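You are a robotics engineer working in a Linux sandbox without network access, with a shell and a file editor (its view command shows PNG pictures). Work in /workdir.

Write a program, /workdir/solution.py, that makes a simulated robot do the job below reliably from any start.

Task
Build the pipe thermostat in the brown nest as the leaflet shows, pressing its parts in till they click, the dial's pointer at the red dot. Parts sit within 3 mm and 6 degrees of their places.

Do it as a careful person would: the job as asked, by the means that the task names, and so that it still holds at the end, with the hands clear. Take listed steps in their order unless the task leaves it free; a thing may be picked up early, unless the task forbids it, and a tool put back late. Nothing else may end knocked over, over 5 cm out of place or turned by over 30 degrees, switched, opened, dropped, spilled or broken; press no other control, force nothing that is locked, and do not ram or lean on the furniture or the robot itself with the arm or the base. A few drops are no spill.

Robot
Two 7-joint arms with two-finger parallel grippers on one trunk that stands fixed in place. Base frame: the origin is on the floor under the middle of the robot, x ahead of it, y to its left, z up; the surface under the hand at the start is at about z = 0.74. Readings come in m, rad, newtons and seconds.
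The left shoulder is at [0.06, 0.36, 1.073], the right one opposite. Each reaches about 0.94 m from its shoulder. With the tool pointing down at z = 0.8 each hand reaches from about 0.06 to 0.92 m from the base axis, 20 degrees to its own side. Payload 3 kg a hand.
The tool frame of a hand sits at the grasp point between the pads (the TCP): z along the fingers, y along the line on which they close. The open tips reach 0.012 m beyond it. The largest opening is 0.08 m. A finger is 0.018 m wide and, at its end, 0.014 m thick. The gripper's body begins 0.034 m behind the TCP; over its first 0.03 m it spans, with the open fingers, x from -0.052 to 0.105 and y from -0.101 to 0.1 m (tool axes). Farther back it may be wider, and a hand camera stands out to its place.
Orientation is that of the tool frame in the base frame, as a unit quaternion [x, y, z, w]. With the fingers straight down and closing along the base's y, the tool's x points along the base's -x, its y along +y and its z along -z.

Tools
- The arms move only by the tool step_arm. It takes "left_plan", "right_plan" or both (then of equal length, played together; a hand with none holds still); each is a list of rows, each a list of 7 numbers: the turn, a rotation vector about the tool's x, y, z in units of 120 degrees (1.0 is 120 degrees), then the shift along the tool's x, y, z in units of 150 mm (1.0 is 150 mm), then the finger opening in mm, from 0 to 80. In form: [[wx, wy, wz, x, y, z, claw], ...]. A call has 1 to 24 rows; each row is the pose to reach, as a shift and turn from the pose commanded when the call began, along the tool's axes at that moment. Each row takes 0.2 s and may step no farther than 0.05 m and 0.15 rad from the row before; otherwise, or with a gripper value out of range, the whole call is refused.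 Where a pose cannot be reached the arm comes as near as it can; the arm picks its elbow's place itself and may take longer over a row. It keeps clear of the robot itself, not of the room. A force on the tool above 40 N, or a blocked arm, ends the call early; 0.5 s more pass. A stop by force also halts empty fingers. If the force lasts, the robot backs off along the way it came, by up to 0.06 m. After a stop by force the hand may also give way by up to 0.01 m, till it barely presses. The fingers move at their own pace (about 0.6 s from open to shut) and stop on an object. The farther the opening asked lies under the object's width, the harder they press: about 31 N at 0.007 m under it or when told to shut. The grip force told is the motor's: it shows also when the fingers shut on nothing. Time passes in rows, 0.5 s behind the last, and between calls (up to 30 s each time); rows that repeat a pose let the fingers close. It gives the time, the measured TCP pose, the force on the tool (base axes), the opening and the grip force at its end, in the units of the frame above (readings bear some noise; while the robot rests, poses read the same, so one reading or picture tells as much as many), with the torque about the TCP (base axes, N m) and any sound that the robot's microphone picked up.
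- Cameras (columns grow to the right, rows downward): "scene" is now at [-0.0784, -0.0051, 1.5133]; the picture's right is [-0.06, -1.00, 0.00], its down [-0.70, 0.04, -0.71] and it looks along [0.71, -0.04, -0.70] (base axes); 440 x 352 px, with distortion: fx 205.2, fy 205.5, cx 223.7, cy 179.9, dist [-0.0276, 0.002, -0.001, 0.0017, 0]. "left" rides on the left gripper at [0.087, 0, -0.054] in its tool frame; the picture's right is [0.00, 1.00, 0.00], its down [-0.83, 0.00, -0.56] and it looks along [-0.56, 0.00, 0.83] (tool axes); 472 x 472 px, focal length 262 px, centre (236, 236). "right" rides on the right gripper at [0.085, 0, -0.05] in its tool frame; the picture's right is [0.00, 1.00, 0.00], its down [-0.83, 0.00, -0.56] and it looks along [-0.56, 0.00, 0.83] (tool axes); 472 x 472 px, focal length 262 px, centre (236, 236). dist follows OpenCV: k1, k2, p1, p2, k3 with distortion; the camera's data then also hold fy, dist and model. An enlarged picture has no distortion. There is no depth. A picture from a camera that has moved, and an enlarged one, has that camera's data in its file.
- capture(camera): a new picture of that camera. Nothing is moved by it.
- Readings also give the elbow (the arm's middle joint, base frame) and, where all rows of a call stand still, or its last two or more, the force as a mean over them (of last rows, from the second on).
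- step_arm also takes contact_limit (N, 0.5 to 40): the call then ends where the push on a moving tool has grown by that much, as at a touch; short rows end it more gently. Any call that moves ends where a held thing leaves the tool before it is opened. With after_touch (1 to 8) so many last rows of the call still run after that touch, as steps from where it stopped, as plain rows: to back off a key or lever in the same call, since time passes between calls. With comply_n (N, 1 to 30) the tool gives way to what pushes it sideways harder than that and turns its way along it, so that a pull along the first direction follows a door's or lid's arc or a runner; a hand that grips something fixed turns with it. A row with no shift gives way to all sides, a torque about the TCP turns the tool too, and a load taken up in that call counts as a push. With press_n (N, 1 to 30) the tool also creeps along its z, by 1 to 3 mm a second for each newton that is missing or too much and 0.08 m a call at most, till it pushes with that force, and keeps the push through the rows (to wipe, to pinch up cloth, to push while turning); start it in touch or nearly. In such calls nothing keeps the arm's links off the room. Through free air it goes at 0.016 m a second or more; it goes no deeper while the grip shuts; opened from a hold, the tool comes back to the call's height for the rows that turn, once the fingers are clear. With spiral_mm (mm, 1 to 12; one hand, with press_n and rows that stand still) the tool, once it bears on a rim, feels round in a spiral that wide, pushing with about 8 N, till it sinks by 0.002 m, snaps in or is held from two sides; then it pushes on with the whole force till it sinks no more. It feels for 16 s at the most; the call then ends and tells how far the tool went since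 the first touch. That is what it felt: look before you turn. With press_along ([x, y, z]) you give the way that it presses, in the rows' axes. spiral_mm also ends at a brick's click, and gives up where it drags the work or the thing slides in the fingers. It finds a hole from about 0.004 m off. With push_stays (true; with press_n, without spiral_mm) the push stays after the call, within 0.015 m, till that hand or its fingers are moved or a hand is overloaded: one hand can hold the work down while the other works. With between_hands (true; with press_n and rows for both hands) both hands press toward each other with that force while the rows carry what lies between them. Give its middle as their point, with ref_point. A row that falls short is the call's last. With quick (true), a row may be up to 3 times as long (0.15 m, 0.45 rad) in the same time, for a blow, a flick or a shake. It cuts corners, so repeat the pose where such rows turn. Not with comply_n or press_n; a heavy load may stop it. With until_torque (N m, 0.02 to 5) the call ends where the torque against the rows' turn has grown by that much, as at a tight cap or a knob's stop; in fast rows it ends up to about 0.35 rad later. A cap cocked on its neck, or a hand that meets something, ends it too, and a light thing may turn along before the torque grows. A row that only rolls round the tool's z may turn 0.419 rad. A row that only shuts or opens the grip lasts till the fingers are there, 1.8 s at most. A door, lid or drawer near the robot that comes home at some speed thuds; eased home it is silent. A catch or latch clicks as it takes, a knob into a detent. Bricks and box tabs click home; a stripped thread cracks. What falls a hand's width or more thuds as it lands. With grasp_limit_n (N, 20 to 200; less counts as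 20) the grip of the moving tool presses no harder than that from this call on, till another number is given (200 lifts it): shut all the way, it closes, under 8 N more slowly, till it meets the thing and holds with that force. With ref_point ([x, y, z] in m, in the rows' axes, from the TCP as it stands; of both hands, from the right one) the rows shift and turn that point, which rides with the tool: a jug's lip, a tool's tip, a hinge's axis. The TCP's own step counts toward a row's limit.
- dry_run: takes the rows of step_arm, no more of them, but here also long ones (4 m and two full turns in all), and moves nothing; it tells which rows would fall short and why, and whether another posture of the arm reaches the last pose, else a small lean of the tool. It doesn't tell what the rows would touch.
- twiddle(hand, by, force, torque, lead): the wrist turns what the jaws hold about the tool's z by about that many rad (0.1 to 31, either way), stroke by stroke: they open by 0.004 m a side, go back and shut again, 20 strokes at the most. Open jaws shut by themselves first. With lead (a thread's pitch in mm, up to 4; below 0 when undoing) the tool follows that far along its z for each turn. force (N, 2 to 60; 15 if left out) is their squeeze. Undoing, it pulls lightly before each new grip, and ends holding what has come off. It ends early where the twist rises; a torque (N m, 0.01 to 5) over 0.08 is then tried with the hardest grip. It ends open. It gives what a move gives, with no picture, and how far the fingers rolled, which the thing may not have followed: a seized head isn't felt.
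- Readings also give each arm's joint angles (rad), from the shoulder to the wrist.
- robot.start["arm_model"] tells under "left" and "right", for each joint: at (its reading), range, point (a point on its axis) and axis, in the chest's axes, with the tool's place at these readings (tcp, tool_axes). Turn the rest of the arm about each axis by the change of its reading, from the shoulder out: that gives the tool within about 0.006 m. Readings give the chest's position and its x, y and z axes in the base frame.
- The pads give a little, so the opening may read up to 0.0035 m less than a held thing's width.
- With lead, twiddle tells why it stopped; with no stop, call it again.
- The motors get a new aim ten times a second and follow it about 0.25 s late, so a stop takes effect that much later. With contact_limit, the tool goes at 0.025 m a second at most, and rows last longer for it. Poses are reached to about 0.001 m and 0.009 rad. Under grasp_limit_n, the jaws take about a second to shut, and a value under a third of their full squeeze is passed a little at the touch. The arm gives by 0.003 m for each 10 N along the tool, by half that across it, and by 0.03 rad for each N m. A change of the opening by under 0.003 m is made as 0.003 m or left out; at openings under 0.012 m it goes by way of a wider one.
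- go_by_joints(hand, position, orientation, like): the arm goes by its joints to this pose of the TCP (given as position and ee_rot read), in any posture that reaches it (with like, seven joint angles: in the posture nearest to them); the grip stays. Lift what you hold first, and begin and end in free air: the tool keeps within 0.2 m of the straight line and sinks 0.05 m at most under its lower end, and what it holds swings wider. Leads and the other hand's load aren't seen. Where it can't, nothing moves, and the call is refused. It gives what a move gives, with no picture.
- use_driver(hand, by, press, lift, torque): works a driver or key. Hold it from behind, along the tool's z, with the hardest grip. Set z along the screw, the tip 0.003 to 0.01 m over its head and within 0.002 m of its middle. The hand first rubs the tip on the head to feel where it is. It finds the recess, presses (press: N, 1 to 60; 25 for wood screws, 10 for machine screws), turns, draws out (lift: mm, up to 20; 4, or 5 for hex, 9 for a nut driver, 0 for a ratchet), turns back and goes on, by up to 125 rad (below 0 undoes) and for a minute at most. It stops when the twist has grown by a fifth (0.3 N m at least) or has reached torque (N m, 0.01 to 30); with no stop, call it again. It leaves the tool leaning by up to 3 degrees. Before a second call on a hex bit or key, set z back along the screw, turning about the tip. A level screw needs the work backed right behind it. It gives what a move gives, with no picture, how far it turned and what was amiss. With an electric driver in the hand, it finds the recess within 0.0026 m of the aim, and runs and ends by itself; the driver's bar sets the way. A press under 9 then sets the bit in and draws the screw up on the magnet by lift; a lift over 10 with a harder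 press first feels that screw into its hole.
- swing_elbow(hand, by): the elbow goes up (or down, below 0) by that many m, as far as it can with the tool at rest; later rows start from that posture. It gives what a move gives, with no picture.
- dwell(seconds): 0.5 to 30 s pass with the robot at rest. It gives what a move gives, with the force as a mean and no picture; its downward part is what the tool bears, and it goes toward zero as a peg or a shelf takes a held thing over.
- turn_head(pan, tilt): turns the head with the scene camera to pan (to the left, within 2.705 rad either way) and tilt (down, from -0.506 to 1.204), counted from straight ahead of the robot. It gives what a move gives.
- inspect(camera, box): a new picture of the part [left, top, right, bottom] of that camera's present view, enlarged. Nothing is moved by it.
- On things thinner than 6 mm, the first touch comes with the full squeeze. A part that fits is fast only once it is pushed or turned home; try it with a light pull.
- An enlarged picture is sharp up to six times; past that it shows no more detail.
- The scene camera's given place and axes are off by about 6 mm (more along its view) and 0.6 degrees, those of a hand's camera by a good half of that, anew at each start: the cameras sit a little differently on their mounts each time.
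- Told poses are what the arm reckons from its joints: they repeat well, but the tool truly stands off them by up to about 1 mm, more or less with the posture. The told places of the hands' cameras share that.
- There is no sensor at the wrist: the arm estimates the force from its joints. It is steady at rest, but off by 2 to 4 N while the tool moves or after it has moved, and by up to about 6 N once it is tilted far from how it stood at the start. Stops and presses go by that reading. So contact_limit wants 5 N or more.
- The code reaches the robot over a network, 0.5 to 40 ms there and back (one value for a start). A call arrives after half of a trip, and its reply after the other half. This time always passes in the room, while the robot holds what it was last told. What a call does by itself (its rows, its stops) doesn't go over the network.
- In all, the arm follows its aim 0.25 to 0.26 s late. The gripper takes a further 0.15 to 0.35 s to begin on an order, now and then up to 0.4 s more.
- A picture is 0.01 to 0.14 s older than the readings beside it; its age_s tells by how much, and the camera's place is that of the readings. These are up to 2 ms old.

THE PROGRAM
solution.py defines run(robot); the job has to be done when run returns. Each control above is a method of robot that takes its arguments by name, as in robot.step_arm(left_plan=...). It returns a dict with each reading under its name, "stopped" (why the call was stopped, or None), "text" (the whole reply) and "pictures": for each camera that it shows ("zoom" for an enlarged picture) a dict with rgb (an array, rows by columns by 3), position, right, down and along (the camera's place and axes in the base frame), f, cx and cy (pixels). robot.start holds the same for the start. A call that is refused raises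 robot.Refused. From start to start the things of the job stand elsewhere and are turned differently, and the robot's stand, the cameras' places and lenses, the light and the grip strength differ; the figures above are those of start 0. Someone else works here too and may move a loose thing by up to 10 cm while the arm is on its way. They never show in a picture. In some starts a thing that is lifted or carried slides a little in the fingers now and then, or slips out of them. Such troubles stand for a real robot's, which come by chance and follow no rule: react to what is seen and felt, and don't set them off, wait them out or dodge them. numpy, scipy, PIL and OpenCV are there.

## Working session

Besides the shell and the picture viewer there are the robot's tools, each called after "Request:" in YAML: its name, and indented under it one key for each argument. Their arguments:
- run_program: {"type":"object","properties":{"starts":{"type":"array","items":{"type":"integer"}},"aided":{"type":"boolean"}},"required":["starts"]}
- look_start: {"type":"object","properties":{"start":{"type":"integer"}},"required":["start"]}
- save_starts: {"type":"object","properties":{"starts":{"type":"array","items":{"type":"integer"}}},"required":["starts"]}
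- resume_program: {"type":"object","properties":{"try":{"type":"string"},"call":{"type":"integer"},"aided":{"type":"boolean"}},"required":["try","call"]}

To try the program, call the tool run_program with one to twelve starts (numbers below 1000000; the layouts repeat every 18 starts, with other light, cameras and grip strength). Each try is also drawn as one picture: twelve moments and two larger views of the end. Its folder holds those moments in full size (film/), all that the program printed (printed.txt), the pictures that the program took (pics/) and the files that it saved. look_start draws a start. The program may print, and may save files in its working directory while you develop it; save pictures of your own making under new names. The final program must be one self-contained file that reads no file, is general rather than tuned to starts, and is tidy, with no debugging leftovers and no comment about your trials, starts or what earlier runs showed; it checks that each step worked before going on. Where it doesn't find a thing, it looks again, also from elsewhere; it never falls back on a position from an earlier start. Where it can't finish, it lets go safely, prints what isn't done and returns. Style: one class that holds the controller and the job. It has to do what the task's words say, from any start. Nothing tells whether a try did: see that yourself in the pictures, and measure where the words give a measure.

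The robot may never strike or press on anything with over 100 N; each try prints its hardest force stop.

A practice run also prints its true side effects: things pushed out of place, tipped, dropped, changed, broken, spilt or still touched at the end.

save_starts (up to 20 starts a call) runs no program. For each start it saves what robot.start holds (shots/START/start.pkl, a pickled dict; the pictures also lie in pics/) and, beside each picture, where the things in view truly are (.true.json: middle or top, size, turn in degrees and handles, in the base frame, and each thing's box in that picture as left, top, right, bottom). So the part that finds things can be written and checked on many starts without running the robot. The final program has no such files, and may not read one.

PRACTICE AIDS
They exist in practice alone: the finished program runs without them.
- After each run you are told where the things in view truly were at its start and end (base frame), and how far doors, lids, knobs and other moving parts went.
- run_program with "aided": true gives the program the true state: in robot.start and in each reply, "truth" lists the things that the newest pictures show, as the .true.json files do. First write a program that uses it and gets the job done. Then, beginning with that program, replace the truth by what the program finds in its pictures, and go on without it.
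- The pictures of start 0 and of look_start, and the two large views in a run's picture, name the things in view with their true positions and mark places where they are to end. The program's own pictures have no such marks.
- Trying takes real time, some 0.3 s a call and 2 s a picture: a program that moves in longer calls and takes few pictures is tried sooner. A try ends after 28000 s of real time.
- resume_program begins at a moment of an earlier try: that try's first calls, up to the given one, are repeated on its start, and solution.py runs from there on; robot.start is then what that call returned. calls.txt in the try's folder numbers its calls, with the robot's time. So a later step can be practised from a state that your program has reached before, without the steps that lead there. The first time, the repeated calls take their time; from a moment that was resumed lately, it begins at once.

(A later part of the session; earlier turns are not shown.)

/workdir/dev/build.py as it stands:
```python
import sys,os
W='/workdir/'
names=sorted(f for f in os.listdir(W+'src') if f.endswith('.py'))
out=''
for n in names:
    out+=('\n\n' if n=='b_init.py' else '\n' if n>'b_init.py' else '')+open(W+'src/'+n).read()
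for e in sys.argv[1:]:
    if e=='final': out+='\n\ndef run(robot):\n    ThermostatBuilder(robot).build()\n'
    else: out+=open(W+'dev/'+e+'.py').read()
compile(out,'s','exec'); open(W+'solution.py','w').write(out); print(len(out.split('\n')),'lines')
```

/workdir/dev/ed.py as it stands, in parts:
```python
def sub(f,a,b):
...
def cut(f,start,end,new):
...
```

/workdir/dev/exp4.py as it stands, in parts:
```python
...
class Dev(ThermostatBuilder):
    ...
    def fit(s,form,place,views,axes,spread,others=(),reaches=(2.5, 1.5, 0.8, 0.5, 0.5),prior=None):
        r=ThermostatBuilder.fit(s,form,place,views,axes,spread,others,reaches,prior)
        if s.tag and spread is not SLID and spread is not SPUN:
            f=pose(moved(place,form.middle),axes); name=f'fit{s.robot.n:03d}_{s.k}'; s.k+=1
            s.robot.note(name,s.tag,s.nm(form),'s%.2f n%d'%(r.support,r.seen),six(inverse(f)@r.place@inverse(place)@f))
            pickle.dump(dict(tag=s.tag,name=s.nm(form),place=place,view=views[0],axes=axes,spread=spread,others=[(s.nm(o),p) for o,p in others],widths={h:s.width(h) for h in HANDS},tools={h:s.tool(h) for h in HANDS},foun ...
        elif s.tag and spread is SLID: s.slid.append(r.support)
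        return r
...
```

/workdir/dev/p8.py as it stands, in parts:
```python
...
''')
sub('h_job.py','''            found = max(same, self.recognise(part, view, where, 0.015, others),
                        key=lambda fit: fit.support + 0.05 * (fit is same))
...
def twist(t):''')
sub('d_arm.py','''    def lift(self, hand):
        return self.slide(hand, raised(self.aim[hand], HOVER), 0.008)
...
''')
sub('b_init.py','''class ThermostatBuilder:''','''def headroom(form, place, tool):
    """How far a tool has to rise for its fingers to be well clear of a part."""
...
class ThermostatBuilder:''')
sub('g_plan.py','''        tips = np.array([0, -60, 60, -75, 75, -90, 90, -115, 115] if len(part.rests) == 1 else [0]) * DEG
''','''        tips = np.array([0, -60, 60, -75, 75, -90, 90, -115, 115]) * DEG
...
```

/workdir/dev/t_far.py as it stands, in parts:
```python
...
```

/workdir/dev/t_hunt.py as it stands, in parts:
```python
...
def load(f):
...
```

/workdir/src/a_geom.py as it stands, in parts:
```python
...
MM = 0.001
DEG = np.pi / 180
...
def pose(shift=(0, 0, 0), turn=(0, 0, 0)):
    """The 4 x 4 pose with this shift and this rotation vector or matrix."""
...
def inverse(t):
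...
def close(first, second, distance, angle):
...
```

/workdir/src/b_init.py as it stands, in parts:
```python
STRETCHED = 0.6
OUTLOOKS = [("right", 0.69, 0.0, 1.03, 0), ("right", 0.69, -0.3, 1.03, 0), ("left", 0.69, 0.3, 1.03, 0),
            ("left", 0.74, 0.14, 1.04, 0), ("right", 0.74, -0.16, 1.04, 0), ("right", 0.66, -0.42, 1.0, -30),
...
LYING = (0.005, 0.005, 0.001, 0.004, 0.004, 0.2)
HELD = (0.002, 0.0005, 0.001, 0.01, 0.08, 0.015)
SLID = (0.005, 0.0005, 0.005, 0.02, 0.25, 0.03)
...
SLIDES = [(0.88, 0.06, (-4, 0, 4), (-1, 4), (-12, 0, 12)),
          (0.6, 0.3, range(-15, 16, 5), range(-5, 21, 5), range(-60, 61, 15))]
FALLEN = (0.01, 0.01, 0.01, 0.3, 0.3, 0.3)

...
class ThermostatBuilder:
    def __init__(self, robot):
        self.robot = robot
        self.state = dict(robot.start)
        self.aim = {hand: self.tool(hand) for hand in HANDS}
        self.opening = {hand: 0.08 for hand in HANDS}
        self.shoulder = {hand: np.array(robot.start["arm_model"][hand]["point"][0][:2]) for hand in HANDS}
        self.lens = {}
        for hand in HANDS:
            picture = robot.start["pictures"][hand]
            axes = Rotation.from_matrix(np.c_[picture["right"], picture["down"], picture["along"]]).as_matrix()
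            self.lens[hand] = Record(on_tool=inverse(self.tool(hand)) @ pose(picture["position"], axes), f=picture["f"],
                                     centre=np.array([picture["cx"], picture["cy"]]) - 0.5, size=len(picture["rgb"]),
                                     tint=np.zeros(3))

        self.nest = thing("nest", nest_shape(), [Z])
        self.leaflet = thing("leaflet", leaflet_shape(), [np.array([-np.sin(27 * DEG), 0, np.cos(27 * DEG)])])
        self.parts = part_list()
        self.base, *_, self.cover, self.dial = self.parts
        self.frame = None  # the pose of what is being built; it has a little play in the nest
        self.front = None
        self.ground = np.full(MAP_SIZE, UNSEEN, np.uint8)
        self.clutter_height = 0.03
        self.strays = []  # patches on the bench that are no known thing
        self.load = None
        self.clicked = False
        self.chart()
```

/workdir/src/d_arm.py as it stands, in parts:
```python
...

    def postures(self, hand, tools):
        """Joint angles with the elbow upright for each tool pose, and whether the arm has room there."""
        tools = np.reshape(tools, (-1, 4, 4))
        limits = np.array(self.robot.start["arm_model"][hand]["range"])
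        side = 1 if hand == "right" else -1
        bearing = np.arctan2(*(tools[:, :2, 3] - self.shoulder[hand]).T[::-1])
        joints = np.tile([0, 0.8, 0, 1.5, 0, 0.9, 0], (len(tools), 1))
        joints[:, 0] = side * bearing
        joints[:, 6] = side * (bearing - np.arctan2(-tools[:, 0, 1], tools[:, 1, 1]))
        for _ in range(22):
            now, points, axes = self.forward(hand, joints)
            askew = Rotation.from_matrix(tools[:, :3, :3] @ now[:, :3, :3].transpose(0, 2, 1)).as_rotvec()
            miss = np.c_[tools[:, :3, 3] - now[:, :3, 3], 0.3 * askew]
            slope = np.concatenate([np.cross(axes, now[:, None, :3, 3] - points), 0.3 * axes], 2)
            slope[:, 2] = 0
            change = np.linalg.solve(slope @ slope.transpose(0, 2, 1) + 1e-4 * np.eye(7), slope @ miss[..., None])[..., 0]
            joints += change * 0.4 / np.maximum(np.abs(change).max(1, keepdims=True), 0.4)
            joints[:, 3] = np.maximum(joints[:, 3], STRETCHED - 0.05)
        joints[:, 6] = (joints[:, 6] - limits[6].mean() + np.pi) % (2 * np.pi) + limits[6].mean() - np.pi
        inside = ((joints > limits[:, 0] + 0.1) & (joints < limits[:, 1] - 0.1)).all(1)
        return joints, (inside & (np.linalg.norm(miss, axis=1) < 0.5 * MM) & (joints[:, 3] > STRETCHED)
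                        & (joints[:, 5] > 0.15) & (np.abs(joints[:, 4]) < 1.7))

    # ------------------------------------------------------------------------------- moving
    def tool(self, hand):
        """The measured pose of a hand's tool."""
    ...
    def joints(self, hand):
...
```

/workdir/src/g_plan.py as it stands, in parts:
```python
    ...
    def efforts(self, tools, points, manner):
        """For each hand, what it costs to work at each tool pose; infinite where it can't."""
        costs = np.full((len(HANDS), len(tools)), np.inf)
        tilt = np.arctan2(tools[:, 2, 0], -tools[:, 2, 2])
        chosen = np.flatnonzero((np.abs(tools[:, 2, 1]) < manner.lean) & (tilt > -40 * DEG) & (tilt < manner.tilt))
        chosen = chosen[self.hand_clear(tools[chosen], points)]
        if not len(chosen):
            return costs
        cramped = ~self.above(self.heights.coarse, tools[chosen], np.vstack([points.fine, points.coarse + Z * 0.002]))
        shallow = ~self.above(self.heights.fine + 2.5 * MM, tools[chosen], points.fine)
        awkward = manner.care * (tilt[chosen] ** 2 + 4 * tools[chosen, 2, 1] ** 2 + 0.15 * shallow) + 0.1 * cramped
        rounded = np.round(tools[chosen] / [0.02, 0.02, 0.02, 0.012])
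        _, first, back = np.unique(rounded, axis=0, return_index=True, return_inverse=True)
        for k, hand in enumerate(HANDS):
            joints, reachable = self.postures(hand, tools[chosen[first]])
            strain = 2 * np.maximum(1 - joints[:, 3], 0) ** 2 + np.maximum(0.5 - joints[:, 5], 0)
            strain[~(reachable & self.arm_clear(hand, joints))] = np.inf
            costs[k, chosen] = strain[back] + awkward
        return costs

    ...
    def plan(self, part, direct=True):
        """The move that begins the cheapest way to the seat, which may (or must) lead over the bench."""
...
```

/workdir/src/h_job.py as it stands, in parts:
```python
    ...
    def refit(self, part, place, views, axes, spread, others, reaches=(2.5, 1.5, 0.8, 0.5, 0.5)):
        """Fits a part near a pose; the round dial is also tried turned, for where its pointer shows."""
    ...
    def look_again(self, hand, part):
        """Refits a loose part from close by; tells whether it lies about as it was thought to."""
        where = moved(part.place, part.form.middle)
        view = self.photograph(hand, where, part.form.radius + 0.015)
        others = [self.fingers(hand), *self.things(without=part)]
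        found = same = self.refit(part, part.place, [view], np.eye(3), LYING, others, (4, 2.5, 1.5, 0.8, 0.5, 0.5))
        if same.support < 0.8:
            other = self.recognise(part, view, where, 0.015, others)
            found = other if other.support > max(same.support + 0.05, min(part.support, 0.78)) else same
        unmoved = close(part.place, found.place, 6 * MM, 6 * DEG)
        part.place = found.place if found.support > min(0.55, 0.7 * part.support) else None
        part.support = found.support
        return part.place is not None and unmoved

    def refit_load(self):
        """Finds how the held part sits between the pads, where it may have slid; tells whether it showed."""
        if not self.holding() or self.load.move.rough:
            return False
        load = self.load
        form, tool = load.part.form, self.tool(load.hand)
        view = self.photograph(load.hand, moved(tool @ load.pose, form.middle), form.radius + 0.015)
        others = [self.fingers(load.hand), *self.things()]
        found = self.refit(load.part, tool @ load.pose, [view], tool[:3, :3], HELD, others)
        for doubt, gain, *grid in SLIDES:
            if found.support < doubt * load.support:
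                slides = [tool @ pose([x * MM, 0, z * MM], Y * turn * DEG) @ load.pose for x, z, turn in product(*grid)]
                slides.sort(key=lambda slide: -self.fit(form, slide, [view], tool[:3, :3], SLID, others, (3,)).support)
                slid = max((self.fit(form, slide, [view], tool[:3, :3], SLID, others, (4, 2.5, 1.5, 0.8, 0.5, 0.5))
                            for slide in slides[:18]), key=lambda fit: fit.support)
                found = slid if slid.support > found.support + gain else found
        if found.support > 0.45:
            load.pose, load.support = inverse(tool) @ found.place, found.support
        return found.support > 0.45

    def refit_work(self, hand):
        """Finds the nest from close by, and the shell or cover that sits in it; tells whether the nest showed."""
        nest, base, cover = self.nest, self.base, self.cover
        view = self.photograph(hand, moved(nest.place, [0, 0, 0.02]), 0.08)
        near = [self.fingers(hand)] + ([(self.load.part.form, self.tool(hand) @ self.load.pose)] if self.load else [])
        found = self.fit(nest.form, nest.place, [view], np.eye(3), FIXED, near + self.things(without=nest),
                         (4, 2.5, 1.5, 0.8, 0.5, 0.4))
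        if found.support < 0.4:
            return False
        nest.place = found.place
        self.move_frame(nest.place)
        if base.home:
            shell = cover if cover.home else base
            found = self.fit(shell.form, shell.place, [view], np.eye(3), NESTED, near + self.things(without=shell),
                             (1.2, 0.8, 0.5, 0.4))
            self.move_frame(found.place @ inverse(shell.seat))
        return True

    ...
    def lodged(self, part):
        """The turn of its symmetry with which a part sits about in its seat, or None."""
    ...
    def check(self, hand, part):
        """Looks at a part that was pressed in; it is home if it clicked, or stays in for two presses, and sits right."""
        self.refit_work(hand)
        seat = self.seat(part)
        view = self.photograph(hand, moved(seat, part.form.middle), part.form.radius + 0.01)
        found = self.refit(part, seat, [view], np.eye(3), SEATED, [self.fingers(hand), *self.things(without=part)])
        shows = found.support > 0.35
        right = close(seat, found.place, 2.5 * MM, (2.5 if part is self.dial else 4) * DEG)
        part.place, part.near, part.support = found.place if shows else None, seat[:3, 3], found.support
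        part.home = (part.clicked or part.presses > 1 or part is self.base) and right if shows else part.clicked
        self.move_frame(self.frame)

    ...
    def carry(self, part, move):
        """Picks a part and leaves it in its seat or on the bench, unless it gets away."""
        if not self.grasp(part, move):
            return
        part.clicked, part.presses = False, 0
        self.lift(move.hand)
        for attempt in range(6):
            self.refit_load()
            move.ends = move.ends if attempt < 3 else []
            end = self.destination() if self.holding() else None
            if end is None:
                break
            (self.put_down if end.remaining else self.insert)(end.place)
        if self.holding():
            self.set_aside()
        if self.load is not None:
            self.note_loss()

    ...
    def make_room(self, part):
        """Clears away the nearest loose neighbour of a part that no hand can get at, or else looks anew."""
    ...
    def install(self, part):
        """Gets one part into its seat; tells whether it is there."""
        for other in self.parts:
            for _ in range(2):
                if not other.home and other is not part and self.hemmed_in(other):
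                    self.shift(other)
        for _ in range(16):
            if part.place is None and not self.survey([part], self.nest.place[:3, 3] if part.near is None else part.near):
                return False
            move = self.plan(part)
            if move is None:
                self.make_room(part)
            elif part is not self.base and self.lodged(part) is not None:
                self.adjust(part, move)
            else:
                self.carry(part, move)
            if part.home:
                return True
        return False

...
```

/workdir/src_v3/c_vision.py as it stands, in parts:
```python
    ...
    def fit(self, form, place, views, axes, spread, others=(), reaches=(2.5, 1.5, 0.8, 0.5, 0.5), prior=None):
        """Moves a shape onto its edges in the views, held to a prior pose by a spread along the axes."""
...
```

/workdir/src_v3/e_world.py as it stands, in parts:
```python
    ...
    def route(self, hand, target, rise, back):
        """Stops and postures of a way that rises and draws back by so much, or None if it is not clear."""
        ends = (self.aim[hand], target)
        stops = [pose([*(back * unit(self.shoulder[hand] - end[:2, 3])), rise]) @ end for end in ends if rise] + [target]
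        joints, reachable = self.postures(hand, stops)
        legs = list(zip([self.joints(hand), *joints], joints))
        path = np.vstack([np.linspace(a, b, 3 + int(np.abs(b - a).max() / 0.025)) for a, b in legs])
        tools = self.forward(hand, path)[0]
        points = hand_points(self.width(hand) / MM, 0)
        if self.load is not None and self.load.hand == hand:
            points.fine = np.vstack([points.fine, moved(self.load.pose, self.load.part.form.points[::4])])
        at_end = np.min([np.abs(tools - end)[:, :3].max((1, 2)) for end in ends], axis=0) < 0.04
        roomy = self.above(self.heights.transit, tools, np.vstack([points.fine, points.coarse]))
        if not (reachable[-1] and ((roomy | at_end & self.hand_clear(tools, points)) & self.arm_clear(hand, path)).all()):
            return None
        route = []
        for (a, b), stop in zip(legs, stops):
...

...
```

```bash
cd /workdir/dev; cat > p9.py <<'EOF'
from ed import *
# joint room
sub('d_arm.py','''    def postures(self, hand, tools):
        """Joint angles with the elbow upright for each tool pose, and whether the arm has room there."""
''','''    def postures(self, hand, tools, room):
        """Joint angles with the elbow upright for each tool pose, and whether each joint has so much room there."""
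''')
sub('d_arm.py','''        limits = np.array(self.robot.start["arm_model"][hand]["range"])
''','''        limits = np.array(self.robot.start["arm_model"][hand]["range"])
        limits[3, 0], limits[4], limits[5, 0] = STRETCHED, (-1.8, 1.8), 0.05  # keep off the singular postures
''')
sub('d_arm.py','np.maximum(joints[:, 3], STRETCHED - 0.05)','np.maximum(joints[:, 3], STRETCHED + 0.05)')
sub('d_arm.py','''        inside = ((joints > limits[:, 0] + 0.1) & (joints < limits[:, 1] - 0.1)).all(1)
        return joints, (inside & (np.linalg.norm(miss, axis=1) < 0.5 * MM) & (joints[:, 3] > STRETCHED)
                        & (joints[:, 5] > 0.15) & (np.abs(joints[:, 4]) < 1.7))
''','''        inside = ((joints > limits[:, 0] + room) & (joints < limits[:, 1] - room)).all(1)
        return joints, inside & (np.linalg.norm(miss, axis=1) < 0.5 * MM)
''')
sub('b_init.py','STRETCHED = 0.6\n','STRETCHED = 0.5  # the elbow\'s angle at the arm\'s longest reach\n')
sub('e_world.py','self.postures(hand, stops)','self.postures(hand, stops, room=0.06)')
sub('g_plan.py','self.postures(hand, tools[chosen[first]])','self.postures(hand, tools[chosen[first]], room=0.1)')
# held part
cut('h_job.py','        found = self.refit(load.part, tool @ load.pose, [view], tool[:3, :3], HELD, others)','    def refit_work','''        still = self.fit(form, tool @ load.pose, [view], tool[:3, :3], HELD, others, (0.8, 0.6, 0.5, 0.5))
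        found = max(still, self.fit(form, tool @ load.pose, [view], tool[:3, :3], HELD, others),
                    key=lambda fit: fit.evidence + 12 * (fit is still))
        for doubt, gain, *grid in SLIDES:
            if found.support < doubt * load.support:
                slides = [tool @ pose([x * MM, 0, z * MM], Y * turn * DEG) @ load.pose for x, z, turn in product(*grid)]
                slides.sort(key=lambda slide: -self.fit(form, slide, [view], tool[:3, :3], SLID, others, (3,)).support)
                slid = max((self.fit(form, slide, [view], tool[:3, :3], SLID, others, (4, 2.5, 1.5, 0.8, 0.5, 0.5))
                            for slide in slides[:18]), key=lambda fit: fit.support)
                if slid.support > max(found.support + gain, 0.55) and slid.evidence > found.evidence + 12:
                    found = slid
        shows = found.support > (0.3 if found is still else 0.45)
        if shows:
            load.pose, load.support = inverse(tool) @ found.place, found.support
        return shows

''')
# grommet upside down
sub('h_job.py','''        unmoved = close(part.place, found.place, 6 * MM, 6 * DEG)
''','''        if part is self.grommet:
            other = self.fit(part.form, found.place @ OVERTURNED, [view], np.eye(3), LYING, others, (1.2, 0.8, 0.5, 0.5))
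            found = other if other.support > found.support + 0.04 else found
        unmoved = close(part.place, found.place, 6 * MM, 6 * DEG)
''')
sub('b_init.py','self.base, *_, self.cover, self.dial = self.parts','self.base, *_, self.grommet, self.cover, self.dial = self.parts')
sub('b_init.py','FALLEN = (','OVERTURNED = pose(Z * 18.8 * MM, X * np.pi)  # the grommet looks much the same upside down\nFALLEN = (')
# no click
sub('h_job.py','''it is home if it clicked, or stays in for two presses, and sits right."""''','''it is home if it clicked and sits right."""''')
sub('h_job.py','part.presses > 1 or part is self.base','part.presses > 3 or part is self.base')
sub('h_job.py','        part.clicked, part.presses = False, 0\n','        part.clicked = False\n')
sub('h_job.py','''            move = self.plan(part)
            if move is None:
                self.make_room(part)
            elif part is not self.base and self.lodged(part) is not None:
''','''            lodged = part is not self.base and self.lodged(part) is not None
            afresh = lodged and part.presses == 2 and not part.clicked
            move = self.plan(part, direct=not afresh)
            if move is None:
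                self.make_room(part)
            elif lodged and not afresh:
''')
EOF
python p9.py; sed -i 's/b.postures(\(h\|hand\),\([^)]*)\?\))/b.postures(\1,\2,0.1)/' t_none.py t_far.py; grep -n "postures" t_none.py t_far.py; python t_plan.py 22 34
```

```text
t_none.py:13:                j,r=b.postures(h,T[c&fi],0.1); out+=[h,r.sum(),(r&b.arm_clear(h,j)).sum()]
t_far.py:11:        j,r=b.postures(h,T,0.1); ac=b.arm_clear(h,j); now=b.forward(h,j)[0]
22: [bas r w45 0/159>0/90 SEAT] [swi l w44 -25/1>-25/-150 ] [swi l w40 55/30>-35/150 ] [swi l w40 0/-30>0/0 SEAT] [ter l w30 -35/-43>55/30 ] [ter r w18 0/120>0/180 SEAT] [pil r w12 -30/-39>60/120 ] [pil r w12 0/-60>0/90 SEAT] [gro r w20 -10/-58>-10/90 SEAT] [cov r w52 0/168>0/90 SEAT] [dia r w31 -10/67>-10/75 SEAT] True 18s
34: [bas l w45 10/-113>10/120 ] [bas l w45 30/-60>30/90 SEAT] [swi l w44 0/142>0/-150 ] [swi l w40 -35/-150>55/90 ] [swi l w40 10/-90>10/180 SEAT] [ter l w30 -35/-99>55/-150 ] [ter l w18 20/-60>20/180 SEAT] [pil l w12 -30/58>60/45 ] [pil l w12 -20/-135>-20/-75 SEAT] [gro l w20 0/40>0/-90 ] [gro r w20 -35/90>-35/90 SEAT] [cov r w52 0/-173>0/-90 ] [cov r w52 45/90>45/-150 ] [cov l w52 -30/-150>-30/-90 SEAT] [dia r w31 -25/28>-25/45 SEAT] True 29s
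```

```bash
cd /workdir; sed -i "s/if s.tag and spread is not SLID and spread is not SPUN:/if s.tag and spread is not SLID and spread is not SPUN and reaches[:2]!=(0.8,0.6) and not (s.tag=='look_again' and reaches[0]==1.2):/" dev/exp4.py; python dev/build.py proxy exp4 inject
```

```text
1698 lines
```

Request:
run_program:
  starts: [75,76,77,78,79,80,81,82,83,84]
  aided: false

```text
start 75: the program ran to its end; ended at 690 s after 379 calls; force stops 0; side effects: none; picture: runs/030_start75/film.png
truly, at the start (base frame, m): black base shell middle [0.789, 0.346, 0.748], turned 42.0 degrees; brown bimetal switch middle [0.617, 0.105, 0.754], turned 163.0 degrees; white terminal block middle [0.726, 0.254, 0.749], turned -180.0 degrees; orange pilot light middle [0.766, -0.242, 0.746], turned -157.0 degrees; black cable grommet middle [0.827, -0.164, 0.749], turned 136.0 degrees; cream cover middle [0.689, -0.166, 0.754], turned 23.0 degrees; black dial middle [0.823, -0.324, 0.747], turned -38.0 degrees
truly, at the end (base frame, m): black base shell middle [0.77, -0.02, 0.758], turned -90.0 degrees; white terminal block middle [0.77, -0.047, 0.765], turned -90.0 degrees; orange pilot light middle [0.77, -0.025, 0.773], turned -70.0 degrees; black cable grommet middle [0.77, -0.071, 0.769], turned -90.0 degrees; cream cover middle [0.77, -0.015, 0.773], turned -90.0 degrees; black dial middle [0.77, 0.011, 0.795], turned -90.0 degrees; yellow test lead middle [0.669, -0.57, 0.742]
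The thermostat is built.
home 1111111 962s

start 76: the program ran to its end; ended at 569 s after 318 calls; force stops 0; side effects: pt cover is still touched; picture: runs/030_start76/film.png
truly, at the start (base frame, m): black base shell middle [0.671, 0.143, 0.748], turned -21.0 degrees; brown bimetal switch middle [0.848, 0.094, 0.754], turned -89.0 degrees; white terminal block middle [0.783, 0.132, 0.749], turned -107.0 degrees; orange pilot light middle [0.814, -0.235, 0.746], turned -39.0 degrees; black cable grommet middle [0.754, -0.367, 0.749], turned 122.0 degrees; cream cover middle [0.632, -0.092, 0.754], turned -12.0 degrees; black dial middle [0.74, -0.298, 0.747], turned -98.0 degrees; yellow test lead middle [0.669, -0.57, 0.742]; yellow sample thermostat middle [0.782, -0.548, 0.745], turned -90.0 degrees
truly, at the end (base frame, m): black base shell middle [0.77, -0.02, 0.758], turned -90.0 degrees; brown bimetal switch middle [0.77, 0.009, 0.775], turned -90.0 degrees; white terminal block middle [0.77, -0.047, 0.765], turned 90.0 degrees; orange pilot light middle [0.771, -0.025, 0.774], turned -109.0 degrees; black cable grommet middle [0.77, -0.071, 0.769], turned -90.0 degrees; cream cover middle [0.392, -0.373, 0.972], turned -177.0 degrees; black dial middle [0.74, -0.298, 0.747], turned -98.0 degrees; yellow test lead middle [0.669, -0.57, 0.742]
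Not done; not in place: cover, dial
home 1111100 827s

start 77: the program ran to its end; ended at 1200 s after 559 calls; force stops 0; side effects: none; picture: runs/030_start77/film.png
truly, at the start (base frame, m): black base shell middle [0.823, 0.324, 0.748], turned 38.0 degrees; brown bimetal switch middle [0.678, 0.078, 0.754], turned 178.0 degrees; white terminal block middle [0.83, 0.23, 0.749], turned -61.0 degrees; orange pilot light middle [0.829, -0.082, 0.746], turned 119.0 degrees; black cable grommet middle [0.79, -0.028, 0.749], turned 17.0 degrees; cream cover middle [0.716, -0.116, 0.754], turned -170.0 degrees; black dial middle [0.687, -0.22, 0.747], turned -127.0 degrees; yellow test lead middle [0.669, -0.47, 0.742]; yellow sample thermostat middle [0.782, -0.448, 0.745], turned -90.0 degrees
truly, at the end (base frame, m): black base shell middle [0.77, 0.08, 0.758], turned -90.0 degrees; white terminal block middle [0.77, 0.053, 0.765], turned 90.0 degrees; orange pilot light middle [0.77, 0.075, 0.773], turned 74.0 degrees; black cable grommet middle [0.77, 0.029, 0.769], turned -90.0 degrees; cream cover middle [0.77, 0.085, 0.773], turned -90.0 degrees; black dial middle [0.77, 0.111, 0.795], turned -89.0 degrees; yellow test lead middle [0.669, -0.47, 0.742]; red test lead middle [0.673, -0.56, 0.742]
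The thermostat is built.
home 1111111 1605s

start 78: the program ran to its end; ended at 514 s after 281 calls; force stops 0; side effects: none; picture: runs/030_start78/film.png
truly, at the start (base frame, m): black base shell middle [0.626, 0.28, 0.748], turned 127.0 degrees; brown bimetal switch middle [0.803, 0.362, 0.754], turned 120.0 degrees; white terminal block middle [0.749, 0.241, 0.749], turned 89.0 degrees; orange pilot light middle [0.783, -0.245, 0.746], turned 79.0 degrees; black cable grommet middle [0.872, -0.013, 0.749], turned 43.0 degrees; cream cover middle [0.649, 0.106, 0.754], turned -111.0 degrees; black dial middle [0.715, -0.144, 0.747], turned -128.0 degrees; yellow test lead middle [0.669, -0.47, 0.742]; yellow sample thermostat middle [0.782, -0.448, 0.745], turned -90.0 degrees; yellow test plug middle [0.78, -0.492, 0.745], turned -90.0 degrees
truly, at the end (base frame, m): black base shell middle [0.77, 0.08, 0.758], turned -90.0 degrees; brown bimetal switch middle [0.77, 0.109, 0.775], turned -90.0 degrees; white terminal block middle [0.77, 0.053, 0.765], turned -90.0 degrees; orange pilot light middle [0.903, 0.084, 0.746], turned -85.0 degrees; black cable grommet middle [0.599, -0.214, 0.749], turned 90.0 degrees; cream cover middle [0.649, 0.106, 0.754], turned -111.0 degrees; black dial middle [0.715, -0.144, 0.747], turned -128.0 degrees; yellow test lead middle [0.669, -0.47, 0.742]; red test lead middle [0.673, -0.56, 0.742]
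Not done; not in place: pilot light, grommet, cover, dial
home 1110000 694s

start 79: the program ran to its end; ended at 317 s after 160 calls; force stops 0; side effects: none; picture: runs/030_start79/film.png
truly, at the start (base frame, m): black base shell middle [0.814, 0.192, 0.748], turned 60.0 degrees; brown bimetal switch middle [0.848, 0.049, 0.754], turned 112.0 degrees; white terminal block middle [0.678, 0.19, 0.749], turned -123.0 degrees; orange pilot light middle [0.68, -0.074, 0.746], turned 122.0 degrees; black cable grommet middle [0.69, -0.007, 0.749], turned 151.0 degrees; cream cover middle [0.819, -0.38, 0.754], turned 155.0 degrees; black dial middle [0.69, -0.17, 0.747], turned -26.0 degrees
truly, at the end (base frame, m): black base shell middle [0.77, -0.02, 0.758], turned -90.0 degrees; brown bimetal switch middle [0.783, 0.017, 0.787], turned -69.0 degrees; white terminal block middle [0.678, 0.19, 0.749], turned -123.0 degrees; orange pilot light middle [0.68, -0.074, 0.746], turned 122.0 degrees; black cable grommet middle [0.69, -0.007, 0.749], turned 151.0 degrees; cream cover middle [0.819, -0.38, 0.754], turned 155.0 degrees; black dial middle [0.69, -0.17, 0.747], turned -26.0 degrees; yellow test lead middle [0.669, -0.57, 0.742]
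Not done; not in place: switch, terminal block, pilot light, grommet, cover, dial
home 1000000 456s

start 80: the program ran to its end; ended at 642 s after 357 calls; force stops 0; side effects: none; picture: runs/030_start80/film.png
truly, at the start (base frame, m): black base shell middle [0.752, 0.201, 0.748], turned -82.0 degrees; brown bimetal switch middle [0.754, 0.378, 0.754], turned 179.0 degrees; white terminal block middle [0.847, 0.119, 0.749], turned 157.0 degrees; orange pilot light middle [0.764, -0.248, 0.746], turned -115.0 degrees; black cable grommet middle [0.674, -0.053, 0.749], turned 118.0 degrees; cream cover middle [0.652, -0.202, 0.754], turned -59.0 degrees; black dial middle [0.783, -0.344, 0.747], turned 19.0 degrees; yellow test lead middle [0.669, -0.57, 0.742]; yellow sample thermostat middle [0.782, -0.548, 0.745], turned -90.0 degrees
truly, at the end (base frame, m): black base shell middle [0.77, -0.02, 0.758], turned -90.0 degrees; white terminal block middle [0.77, -0.047, 0.765], turned -90.0 degrees; orange pilot light middle [0.77, -0.025, 0.773], turned -107.0 degrees; black cable grommet middle [0.769, -0.071, 0.769], turned -90.0 degrees; cream cover middle [0.77, -0.015, 0.773], turned -90.0 degrees; black dial middle [0.77, 0.011, 0.795], turned -90.0 degrees; yellow test lead middle [0.669, -0.57, 0.742]
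The thermostat is built.
home 1111111 869s

start 81: the program ran to its end; ended at 786 s after 409 calls; force stops 0; side effects: pt cover is still touched; picture: runs/030_start81/film.png
truly, at the start (base frame, m): black base shell middle [0.648, 0.289, 0.748], turned 157.0 degrees; brown bimetal switch middle [0.868, 0.253, 0.754], turned -71.0 degrees; white terminal block middle [0.879, 0.128, 0.749], turned -21.0 degrees; orange pilot light middle [0.626, 0.178, 0.746], turned -111.0 degrees; black cable grommet middle [0.733, 0.012, 0.749], turned 145.0 degrees; cream cover middle [0.76, -0.053, 0.754], turned -169.0 degrees; black dial middle [0.658, -0.179, 0.747], turned 96.0 degrees; yellow test lead middle [0.669, -0.37, 0.742]; yellow sample thermostat middle [0.782, -0.348, 0.745], turned -90.0 degrees; red test lead middle [0.673, -0.46, 0.742]
truly, at the end (base frame, m): black base shell middle [0.77, 0.18, 0.758], turned -90.0 degrees; brown bimetal switch middle [0.77, 0.209, 0.775], turned -90.0 degrees; white terminal block middle [0.77, 0.153, 0.765], turned 90.0 degrees; orange pilot light middle [0.77, 0.175, 0.773], turned 24.0 degrees; black cable grommet middle [0.77, 0.129, 0.769], turned -90.0 degrees; cream cover middle [0.402, 0.346, 0.973], turned -179.0 degrees; black dial middle [0.658, -0.179, 0.747], turned 96.0 degrees; yellow test lead middle [0.669, -0.37, 0.742]; red test lead middle [0.673, -0.46, 0.742]
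Not done; not in place: cover, dial
home 1111100 1117s

start 82: the program ran to its end; ended at 814 s after 448 calls; force stops 0; side effects: none; picture: runs/030_start82/film.png
truly, at the start (base frame, m): black base shell middle [0.674, 0.237, 0.748], turned 97.0 degrees; brown bimetal switch middle [0.804, 0.223, 0.754], turned 44.0 degrees; white terminal block middle [0.704, 0.394, 0.749], turned 152.0 degrees; orange pilot light middle [0.72, -0.128, 0.746], turned -100.0 degrees; black cable grommet middle [0.624, -0.161, 0.749], turned 104.0 degrees; cream cover middle [0.622, 0.067, 0.754], turned 158.0 degrees; black dial middle [0.68, -0.209, 0.747], turned -133.0 degrees; yellow test lead middle [0.669, -0.52, 0.742]; yellow sample thermostat middle [0.782, -0.498, 0.745], turned -90.0 degrees; yellow test plug middle [0.78, -0.542, 0.745], turned -90.0 degrees
truly, at the end (base frame, m): black base shell middle [0.771, 0.03, 0.758], turned -90.0 degrees; orange pilot light middle [0.771, 0.025, 0.773], turned 75.0 degrees; black cable grommet middle [0.771, -0.02, 0.769], turned -90.0 degrees; cream cover middle [0.771, 0.035, 0.773], turned -90.0 degrees; black dial middle [0.771, 0.061, 0.795], turned -90.0 degrees; yellow test lead middle [0.669, -0.52, 0.742]
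The thermostat is built.
home 1111111 1023s

start 83: the program ran to its end; ended at 805 s after 439 calls; force stops 0; side effects: pt dial on the floor; picture: runs/030_start83/film.png
truly, at the start (base frame, m): black base shell middle [0.766, 0.183, 0.748], turned 37.0 degrees; brown bimetal switch middle [0.676, -0.141, 0.754], turned 175.0 degrees; white terminal block middle [0.662, 0.066, 0.749], turned -107.0 degrees; orange pilot light middle [0.776, -0.277, 0.746], turned 147.0 degrees; black cable grommet middle [0.829, -0.175, 0.749], turned -145.0 degrees; cream cover middle [0.782, -0.372, 0.754], turned -96.0 degrees; black dial middle [0.669, -0.216, 0.747], turned 140.0 degrees; yellow test lead middle [0.669, -0.57, 0.742]; yellow sample thermostat middle [0.782, -0.548, 0.745], turned -90.0 degrees; yellow test plug middle [0.779, -0.592, 0.745], turned -90.0 degrees
truly, at the end (base frame, m): black base shell middle [0.77, -0.02, 0.758], turned -90.0 degrees; brown bimetal switch middle [0.77, 0.009, 0.775], turned -90.0 degrees; orange pilot light middle [0.77, -0.025, 0.773], turned -109.0 degrees; black cable grommet middle [0.77, -0.07, 0.769], turned -90.0 degrees; cream cover middle [0.77, -0.015, 0.773], turned -90.0 degrees; black dial middle [0.749, 0.02, 0.015], turned -46.0 degrees; yellow test lead middle [0.669, -0.57, 0.742]
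Not done; not in place: dial
home 1111110 1028s

start 84: the program ran to its end; ended at 920 s after 519 calls; force stops 0; side effects: none; picture: runs/030_start84/film.png
truly, at the start (base frame, m): black base shell middle [0.703, 0.175, 0.748], turned 85.0 degrees; brown bimetal switch middle [0.819, 0.123, 0.754], turned 150.0 degrees; white terminal block middle [0.823, 0.204, 0.749], turned 9.0 degrees; orange pilot light middle [0.859, -0.213, 0.746], turned 157.0 degrees; black cable grommet middle [0.785, -0.282, 0.749], turned 122.0 degrees; cream cover middle [0.673, -0.338, 0.754], turned 169.0 degrees; black dial middle [0.841, -0.344, 0.747], turned 125.0 degrees; yellow test lead middle [0.669, -0.57, 0.742]; yellow sample thermostat middle [0.782, -0.548, 0.745], turned -90.0 degrees; yellow test plug middle [0.779, -0.592, 0.745], turned -90.0 degrees
truly, at the end (base frame, m): black base shell middle [0.77, -0.021, 0.758], turned -90.0 degrees; white terminal block middle [0.77, -0.048, 0.765], turned -90.0 degrees; orange pilot light middle [0.77, -0.026, 0.773], turned 179.0 degrees; black cable grommet middle [0.77, -0.071, 0.769], turned -90.0 degrees; cream cover middle [0.77, -0.016, 0.773], turned -90.0 degrees; black dial middle [0.77, 0.01, 0.795], turned -88.0 degrees; yellow test lead middle [0.669, -0.57, 0.742]
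The thermostat is built.
home 1111111 1114s
```

```bash
cd /workdir; python dev/sumr.py 030 | sed -e 's/ok([^)]*)/ok/g' -e 's/LOAD[^ ]*\[[^]]*\]@[0-9]*//g' | cut -c1-2600
```

```text
0_start75 survey |bas l45/-10S INJECT:hover@56 HUNT<055 base shell [ 0.768 -0.02   0.765] 0.023 3 e1480 s0.89 n621 [ 0.771 -0.021  0.758] up [0. 0. 1.] 30s> survey |bas r45/0S ok s0.93 |swi l40/55 |swi l40/0S ok s0.89 |ter l30/-0 |ter r30/-35 |ter r18/0S ok s0.98 |pil r37/-0 |pil l12/-30 |pil r12/0S ok s0.98 |gro r20/10S ok s0.94 |cov r52/-0S INJECT:near@393 HUNT<287 cover [ 0.676 -0.017  0.765] 0.03 3 e310 s0.93 n498 [ 0.643 -0.036  0.754] up [-0.   -0.01 -1.  ] 33s> survey |cov l52/-30R survey |cov l52/-10S ok s0.99 |dia r31/-10S INJECT:low@503 TRAVEL@522 HUNT<363 dial [0.787 0.013 0.765] 0.013 3 e376 s0.87 n556 [0.771 0.011 0.796] up [-0.01 -0.    1.  ] 84s> survey |dia l31/0S ADJUST ok s0.90/-0.2° s0.89/0.0° 

0_start76 survey |bas r45/0S ok s0.94 |swi l44/-25 |swi l40/55 |swi l40/0S ok s0.89 |ter l30/-35 |ter r18/0S p7 ok s0.98 |pil r12/-30 |pil r12/0S  ok s0.99 |gro r20/-10S ok s0.69 |cov r52/0S INJECT:near@339 TRAVEL@367 HUNT<249 cover [ 0.8   -0.018  0.765] 0.028 3 e348 s0.78 n806 [ 0.788 -0.015  0.785] up [-0.  -0.6  0.8] 13s> survey |cov r58/-20R heard: pop@379 TRAVEL@397 HUNT<271 cover [ 0.808 -0.043  0.765] 0.07 3 e0 19s> HUNT<278 cover [ 0.803 -0.11   0.75 ] 0.07 3 e0 35s> TRAVEL@434 HUNT<304 cover [ 0.839 -0.092  0.765] 0.022 3 e0 14s> TRAVEL@442 HUNT<310 cover [ 0.839 -0.11   0.765] 0.025 3 e20 s0.34 n201 [ 0.77  -0.017  0.773] up [0.02 0.18 0.98] 13s> HUNT<317 cover [ 0.77  -0.014  0.774] 0.025 3 e0 30s> SURVEY ['cover'] 

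0_start77 survey |gro l19/-20  SLID[0, 0, 0, 0, 0, 0]@53 |bas l45/0S  INJECT:hover@74 HUNT<070 base shell [0.758 0.08  0.765] 0.022 3 e1037 s0.59 n878 [0.757 0.078 0.765] up [ 0.04 -0.12  0.99] 26s> survey |bas l45/-2S ok s0.77 |swi l40/-35 |swi l40/-0S DROP@169 survey |swi l40/0S INJECT:near@196 HUNT<154 switch [0.778 0.106 0.765] 0.016 3 e323 s0.72 n995 [0.779 0.098 0.773] up [ 0.23 -0.97 -0.  ] 31s> survey |swi l50/-10R survey |swi l40/-10S  ok s0.88 |ter l30/-10 DROP@297 TRAVEL@298 survey |ter l18/0S INJECT:hover@323 HUNT<244 terminal block [0.777 0.054 0.765] 0.015 3 e496 s0.96 n916 [0.77  0.054 0.766] up [0.01 0.01 1.  ] 22s> survey |ter l18/0S ADJUST ok s0.98 |pil r37/15 |pil l12/-30 |pil l12/0S INJECT:hover@430 HUNT<325 pilot light [0.764 0.08  0.765] 0.015 3 e147 s0.75 n379 [0.754 0.078 0.772] up [0.62 0.74 0.26] 13s> survey |pil l12/38S   ok s0.84 |gro r20/-25R |gro l20/10S INJECT:near@513 HUNT<386 grommet [ 0.739 -0.001  0.765] 0.013 3 e319 s0.75 n421 [ 0.738 -0.003  0.761] up [-0. -0.  1.] 18s> survey |gro r20/-10S DROP@556 TRAVEL@557 HUNT<413 grommet [0.755 0.054 0.765] 0.017 3 e0 17s> HUNT<421 grommet [ 0.749 -0.01   0.765] 0.012 3 e258 s0.77 n446 [ 0.754 -0.01   0.756] up [ 0.17 -0.42 -0.89] 15s> survey |gro l26/-20R survey |gro r20/-25R |gro l20/-30R survey |gro r20/-20S ok s0.71 |cov l52/10S ok s0.98 |dia l31/-25S INJECT:low@737 HUNT<544 dial [0.792 0.125 0.765] 0.017 3 e213 s0.73 n477 [0.77  0.112 0.797] up [-0.   -0.03  1.  ] 63s> survey |dia l31/1S ADJUST ok s0.93/0.5° s0.93/0.0° 

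0_start78 survey |bas l45/0S ok s0.89 |swi l44/0 |swi l40/55 |swi l40/0S INJECT:low@149 HUNT<118 switch [0.77  0.111 0.765] 0.012 3 e936 s0.89 n1161 [0.77  0.108 0.776] up [-0. -0.  1.] 20s> survey |swi l40/-0S ADJUST ok s0.79 |ter l22/0 |ter r30/-35 |ter l18/0S ok s0.97 |pil r12/-30 |pil l12/0S INJECT:near@313 survey |pil NONE |gro r20/-35 |pil NONE survey |pil NONE survey |pil NONE survey |pil NONE survey |pil NONE survey |pil NONE survey |pil NONE survey |pil NONE survey |pil NONE survey |pil NONE survey |pil NONE survey |pil NONE survey |pil NONE 

0_start79 survey |bas l45/-10S ok s0.69 |swi l40/25 |swi l40/55 |swi l40/-0S INJECT:near@135 TRAVEL@156 HUNT<112 switch [0.777 0.018 0.765] 0.013 3 e0 15s> TRAVEL@164 HUNT<118 switch [0.77  0.01  0.765] 0.019 3 e0 20s> TRAVEL@200 HUNT<147 switch [0.782 0.016 0.765] 0.016 3 e0 32s> TRAVEL@208 HUNT<153 switch [0.77  0.01  0.765] 0.019 3 e0 24s> TRAVEL@216 HUNT<159 switch [ 0.79  -0.006  0.765] 0.031 3 e0 20s> SURVEY ['switch'] 

0_start80 survey |bas l45/-10S ok s0.70 |swi l44/0 |swi l40/-35 |swi l40/-0S ok s0.85 |ter l30/-20 |ter r30/-35 |ter r18/0S ok s0.97 |pil r37/-0 |pil l12/-30 |pil r12/0S ok s0.98 |gro r20/-10S INJECT:hover@338 HUNT<251 grommet [ 0.77  -0.07   0.769] 0.015 3 e273 s0.86 n139 [ 0.77  -0.07   0.771] up [-0.  0.  1.] 15s> survey |gro r20/10S ADJUST ok s0.94 |cov r52/-0S INJECT:low@404 TRAVEL@426 HUNT<296 cover [ 0.777 -0.016  0.765] 0.029 3 e252 s0.84 n761 [ 0.77  -0.016  0.775] up [ 0.   -0.01  1.  ] 36s> survey |cov r52/10S ADJUST ok s0.99 |dia r31/-10S INJECT:low@468 TRAVEL@489 HUNT<341 dial [0.786 0.014 0.765] 0.013 3 e353 s0.81 n602 [0.77  0.011 0.796] up [-0.01 -0.    1.  ] 80s> survey |dia l31/0S ADJUST ok s0.93/0.1° s0.93/0.1° 

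0_start81 survey |ter l30/-25 |bas l45/0S INJECT:near@84 HUNT<072 base shell [0.755 0.16  0.765] 0.025 3 e1195 s0.73 n820 [0.756 0.16  0.764] up [-0.  0.  1.] 25s> survey |bas l45/0S ok s0.67 |swi l44/20 |swi l40/55 |swi l40/0S ok s0.87 |ter l30/-35 |ter l18/0S p7 ok s0.98 |pil l12/-30 |pil l12/0S |pil l12/0S ok s0.91 |gro l20/10S INJECT:near@371 survey |gro r19/45R survey |gro l20/20S ok s0.97 |cov l52/10S INJECT:near@455 HUNT<328 cover [0.795 0.187 0.765] 0.033 3 e424 s0.79 n836 [0.784 0.198 0.782] up [ 0.11 -0.42  0.9 ] 31s> survey |cov l59/-4R HUNT<354 cover [0.793 0.184 0.765] 0.07 3 e0 24s> HUNT<361 cover [0.696 0.163 0.75 ] 0.017 3 e0 27s> HUNT<394 cover [0.793 0.184 0.765] 0.07 3 e0 17s> HUNT<401 cover [0.696 0.163 0.75 ] 0.017 3 e0 13s> HUNT<408 cover [0.822 0.129 0.765] 0.06 3 e0 15s> SURVEY ['cover'] 

0_start82 survey |bas l45/-0S survey |bas l45/-0S ok s0.72 |swi l44/-0 |swi r40/-35 |swi l40/0S ok s0.90 |ter l30/0  |ter r30/-35 |ter l18/-0S DROP@232 TRAVEL@233 survey |ter r30/-35 |ter l18/0S ok s0.98 |pil r37/0 |pil l12/-30 |pil l12/0S SLID[-6, 0, 5, 0, 4, 0]@367   p7  spiral@387 STOP:in row 4 (left hand): it sank and bears again, or is held from@387 ok s0.97 |gro r20/-0S ok s0.57 |cov l52/0S DROP@457 survey |cov l52/0S INJECT:near@485 TRAVEL@512 HUNT<353 cover [0.645 0.022 0.75 ] 0.027 3 e304 s0.97 n608 [0.641 0.021 0.756] up [-0.   -0.02 -1.  ] 11s> survey |cov l53/-30R survey |cov l52/-0S  ok s0.99 |dia r31/10S INJECT:low@600 HUNT<431 dial [0.788 0.07  0.765] 0.014 3 e326 s0.89 n472 [0.769 0.06  0.797] up [-0.   -0.01  1.  ] 91s> survey |dia l31/-0S ADJUST ok s0.91/0.0° s0.90/-0.1° 

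0_start83 survey |bas l45/10S ok s0.87 |swi l40/-35 |swi l40/-0S ok s0.81 |ter l22/0 |ter r30/-35 |ter r18/0S INJECT:hover@196 HUNT<151 terminal block [ 0.775 -0.051  0.765] 0.017 3 e548 s0.97 n992 [ 0.771 -0.046  0.769] up [ 0.51 -0.01  0.86] 19s> survey |ter r30/20S ok s0.98 |pil r37/-0 |pil l12/-30 |pil r12/0S INJECT:hover@317 HUNT<238 pilot light [ 0.771 -0.026  0.77 ] 0.016 3 e108 s0.95 n138 [ 0.771 -0.026  0.774] up [0.02 0.01 1.  ] 7s> survey |pil r12/1S ADJUST ok s0.99 |gro r20/-10S INJECT:near@375 survey |gro r19/-25R survey |gro r20/0S  |gro r20/0S   ok s0.56 |cov r52/0S TRAVEL@496 INJECT:near@500 TRAVEL@522 HUNT<367 cover [ 0.778 -0.017  0.765] 0.029 3 e313 s0.91 n762 [ 0.771 -0.016  0.775] up [0.   0.01 1.  ] 20s> survey |cov r52/-10S ADJUST ok s0.97 |dia r31/-10S INJECT:near@564 heard: thud@565 TRAVEL@583 HUNT<411 dial [0.771 0.011 0.798] 0.017 3 e0 28s> TRAVEL@613 HUNT<438 dial [0.771 0.011 0.798] 0.017 3 e0 19s> SURVEY ['dial'] 

0_start84 survey |bas l45/10S INJECT:low@79 HUNT<072 base shell [ 0.766 -0.019  0.765] 0.022 3 e1607 s0.91 n634 [ 0.77  -0.02   0.757] up [-0.   -0.01  1.  ] 21s> survey |bas r45/-0S ok s0.92 |swi l44/-10 |swi r40/-35 |swi l40/0S INJECT:hover@202 TRAVEL@222 HUNT<162 switch [0.768 0.01  0.765] 0.014 3 e878 s0.85 n1251 [0.769 0.01  0.776] up [0. 0. 1.] 17s> survey |swi l40/-10S ADJUST ok s0.85 |ter l30/-35 DROP@257 survey |ter l30/-35 |ter r18/0S DROP@296 survey |ter r18/-0S INJECT:near@317 survey |ter l30/-35 |ter r18/0S ok s0.98 |pil r12/-20   |pil l12/-30  DROP@427 TRAVEL@428 survey |pil r37/0 |pil l12/-30 |pil r12/0S DROP@498 TRAVEL@499 survey |pil r12/-30 |pil r12/-0S ok s0.99 |gro r20/0S  |gro r20/-10S ok s0.73 |cov r52/-0S ok s0.97 |dia r31/-10S INJECT:hover@690 TRAVEL@709 HUNT<503 dial [0.787 0.012 0.765] 0.014 3 e349 s0.86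 n537 [0.771 0.011 0.795] up [-0. -0.  1.] 66s> survey |dia l31/0S ADJUST ok s0.90/1.9° s0.90/-0.1° 
```

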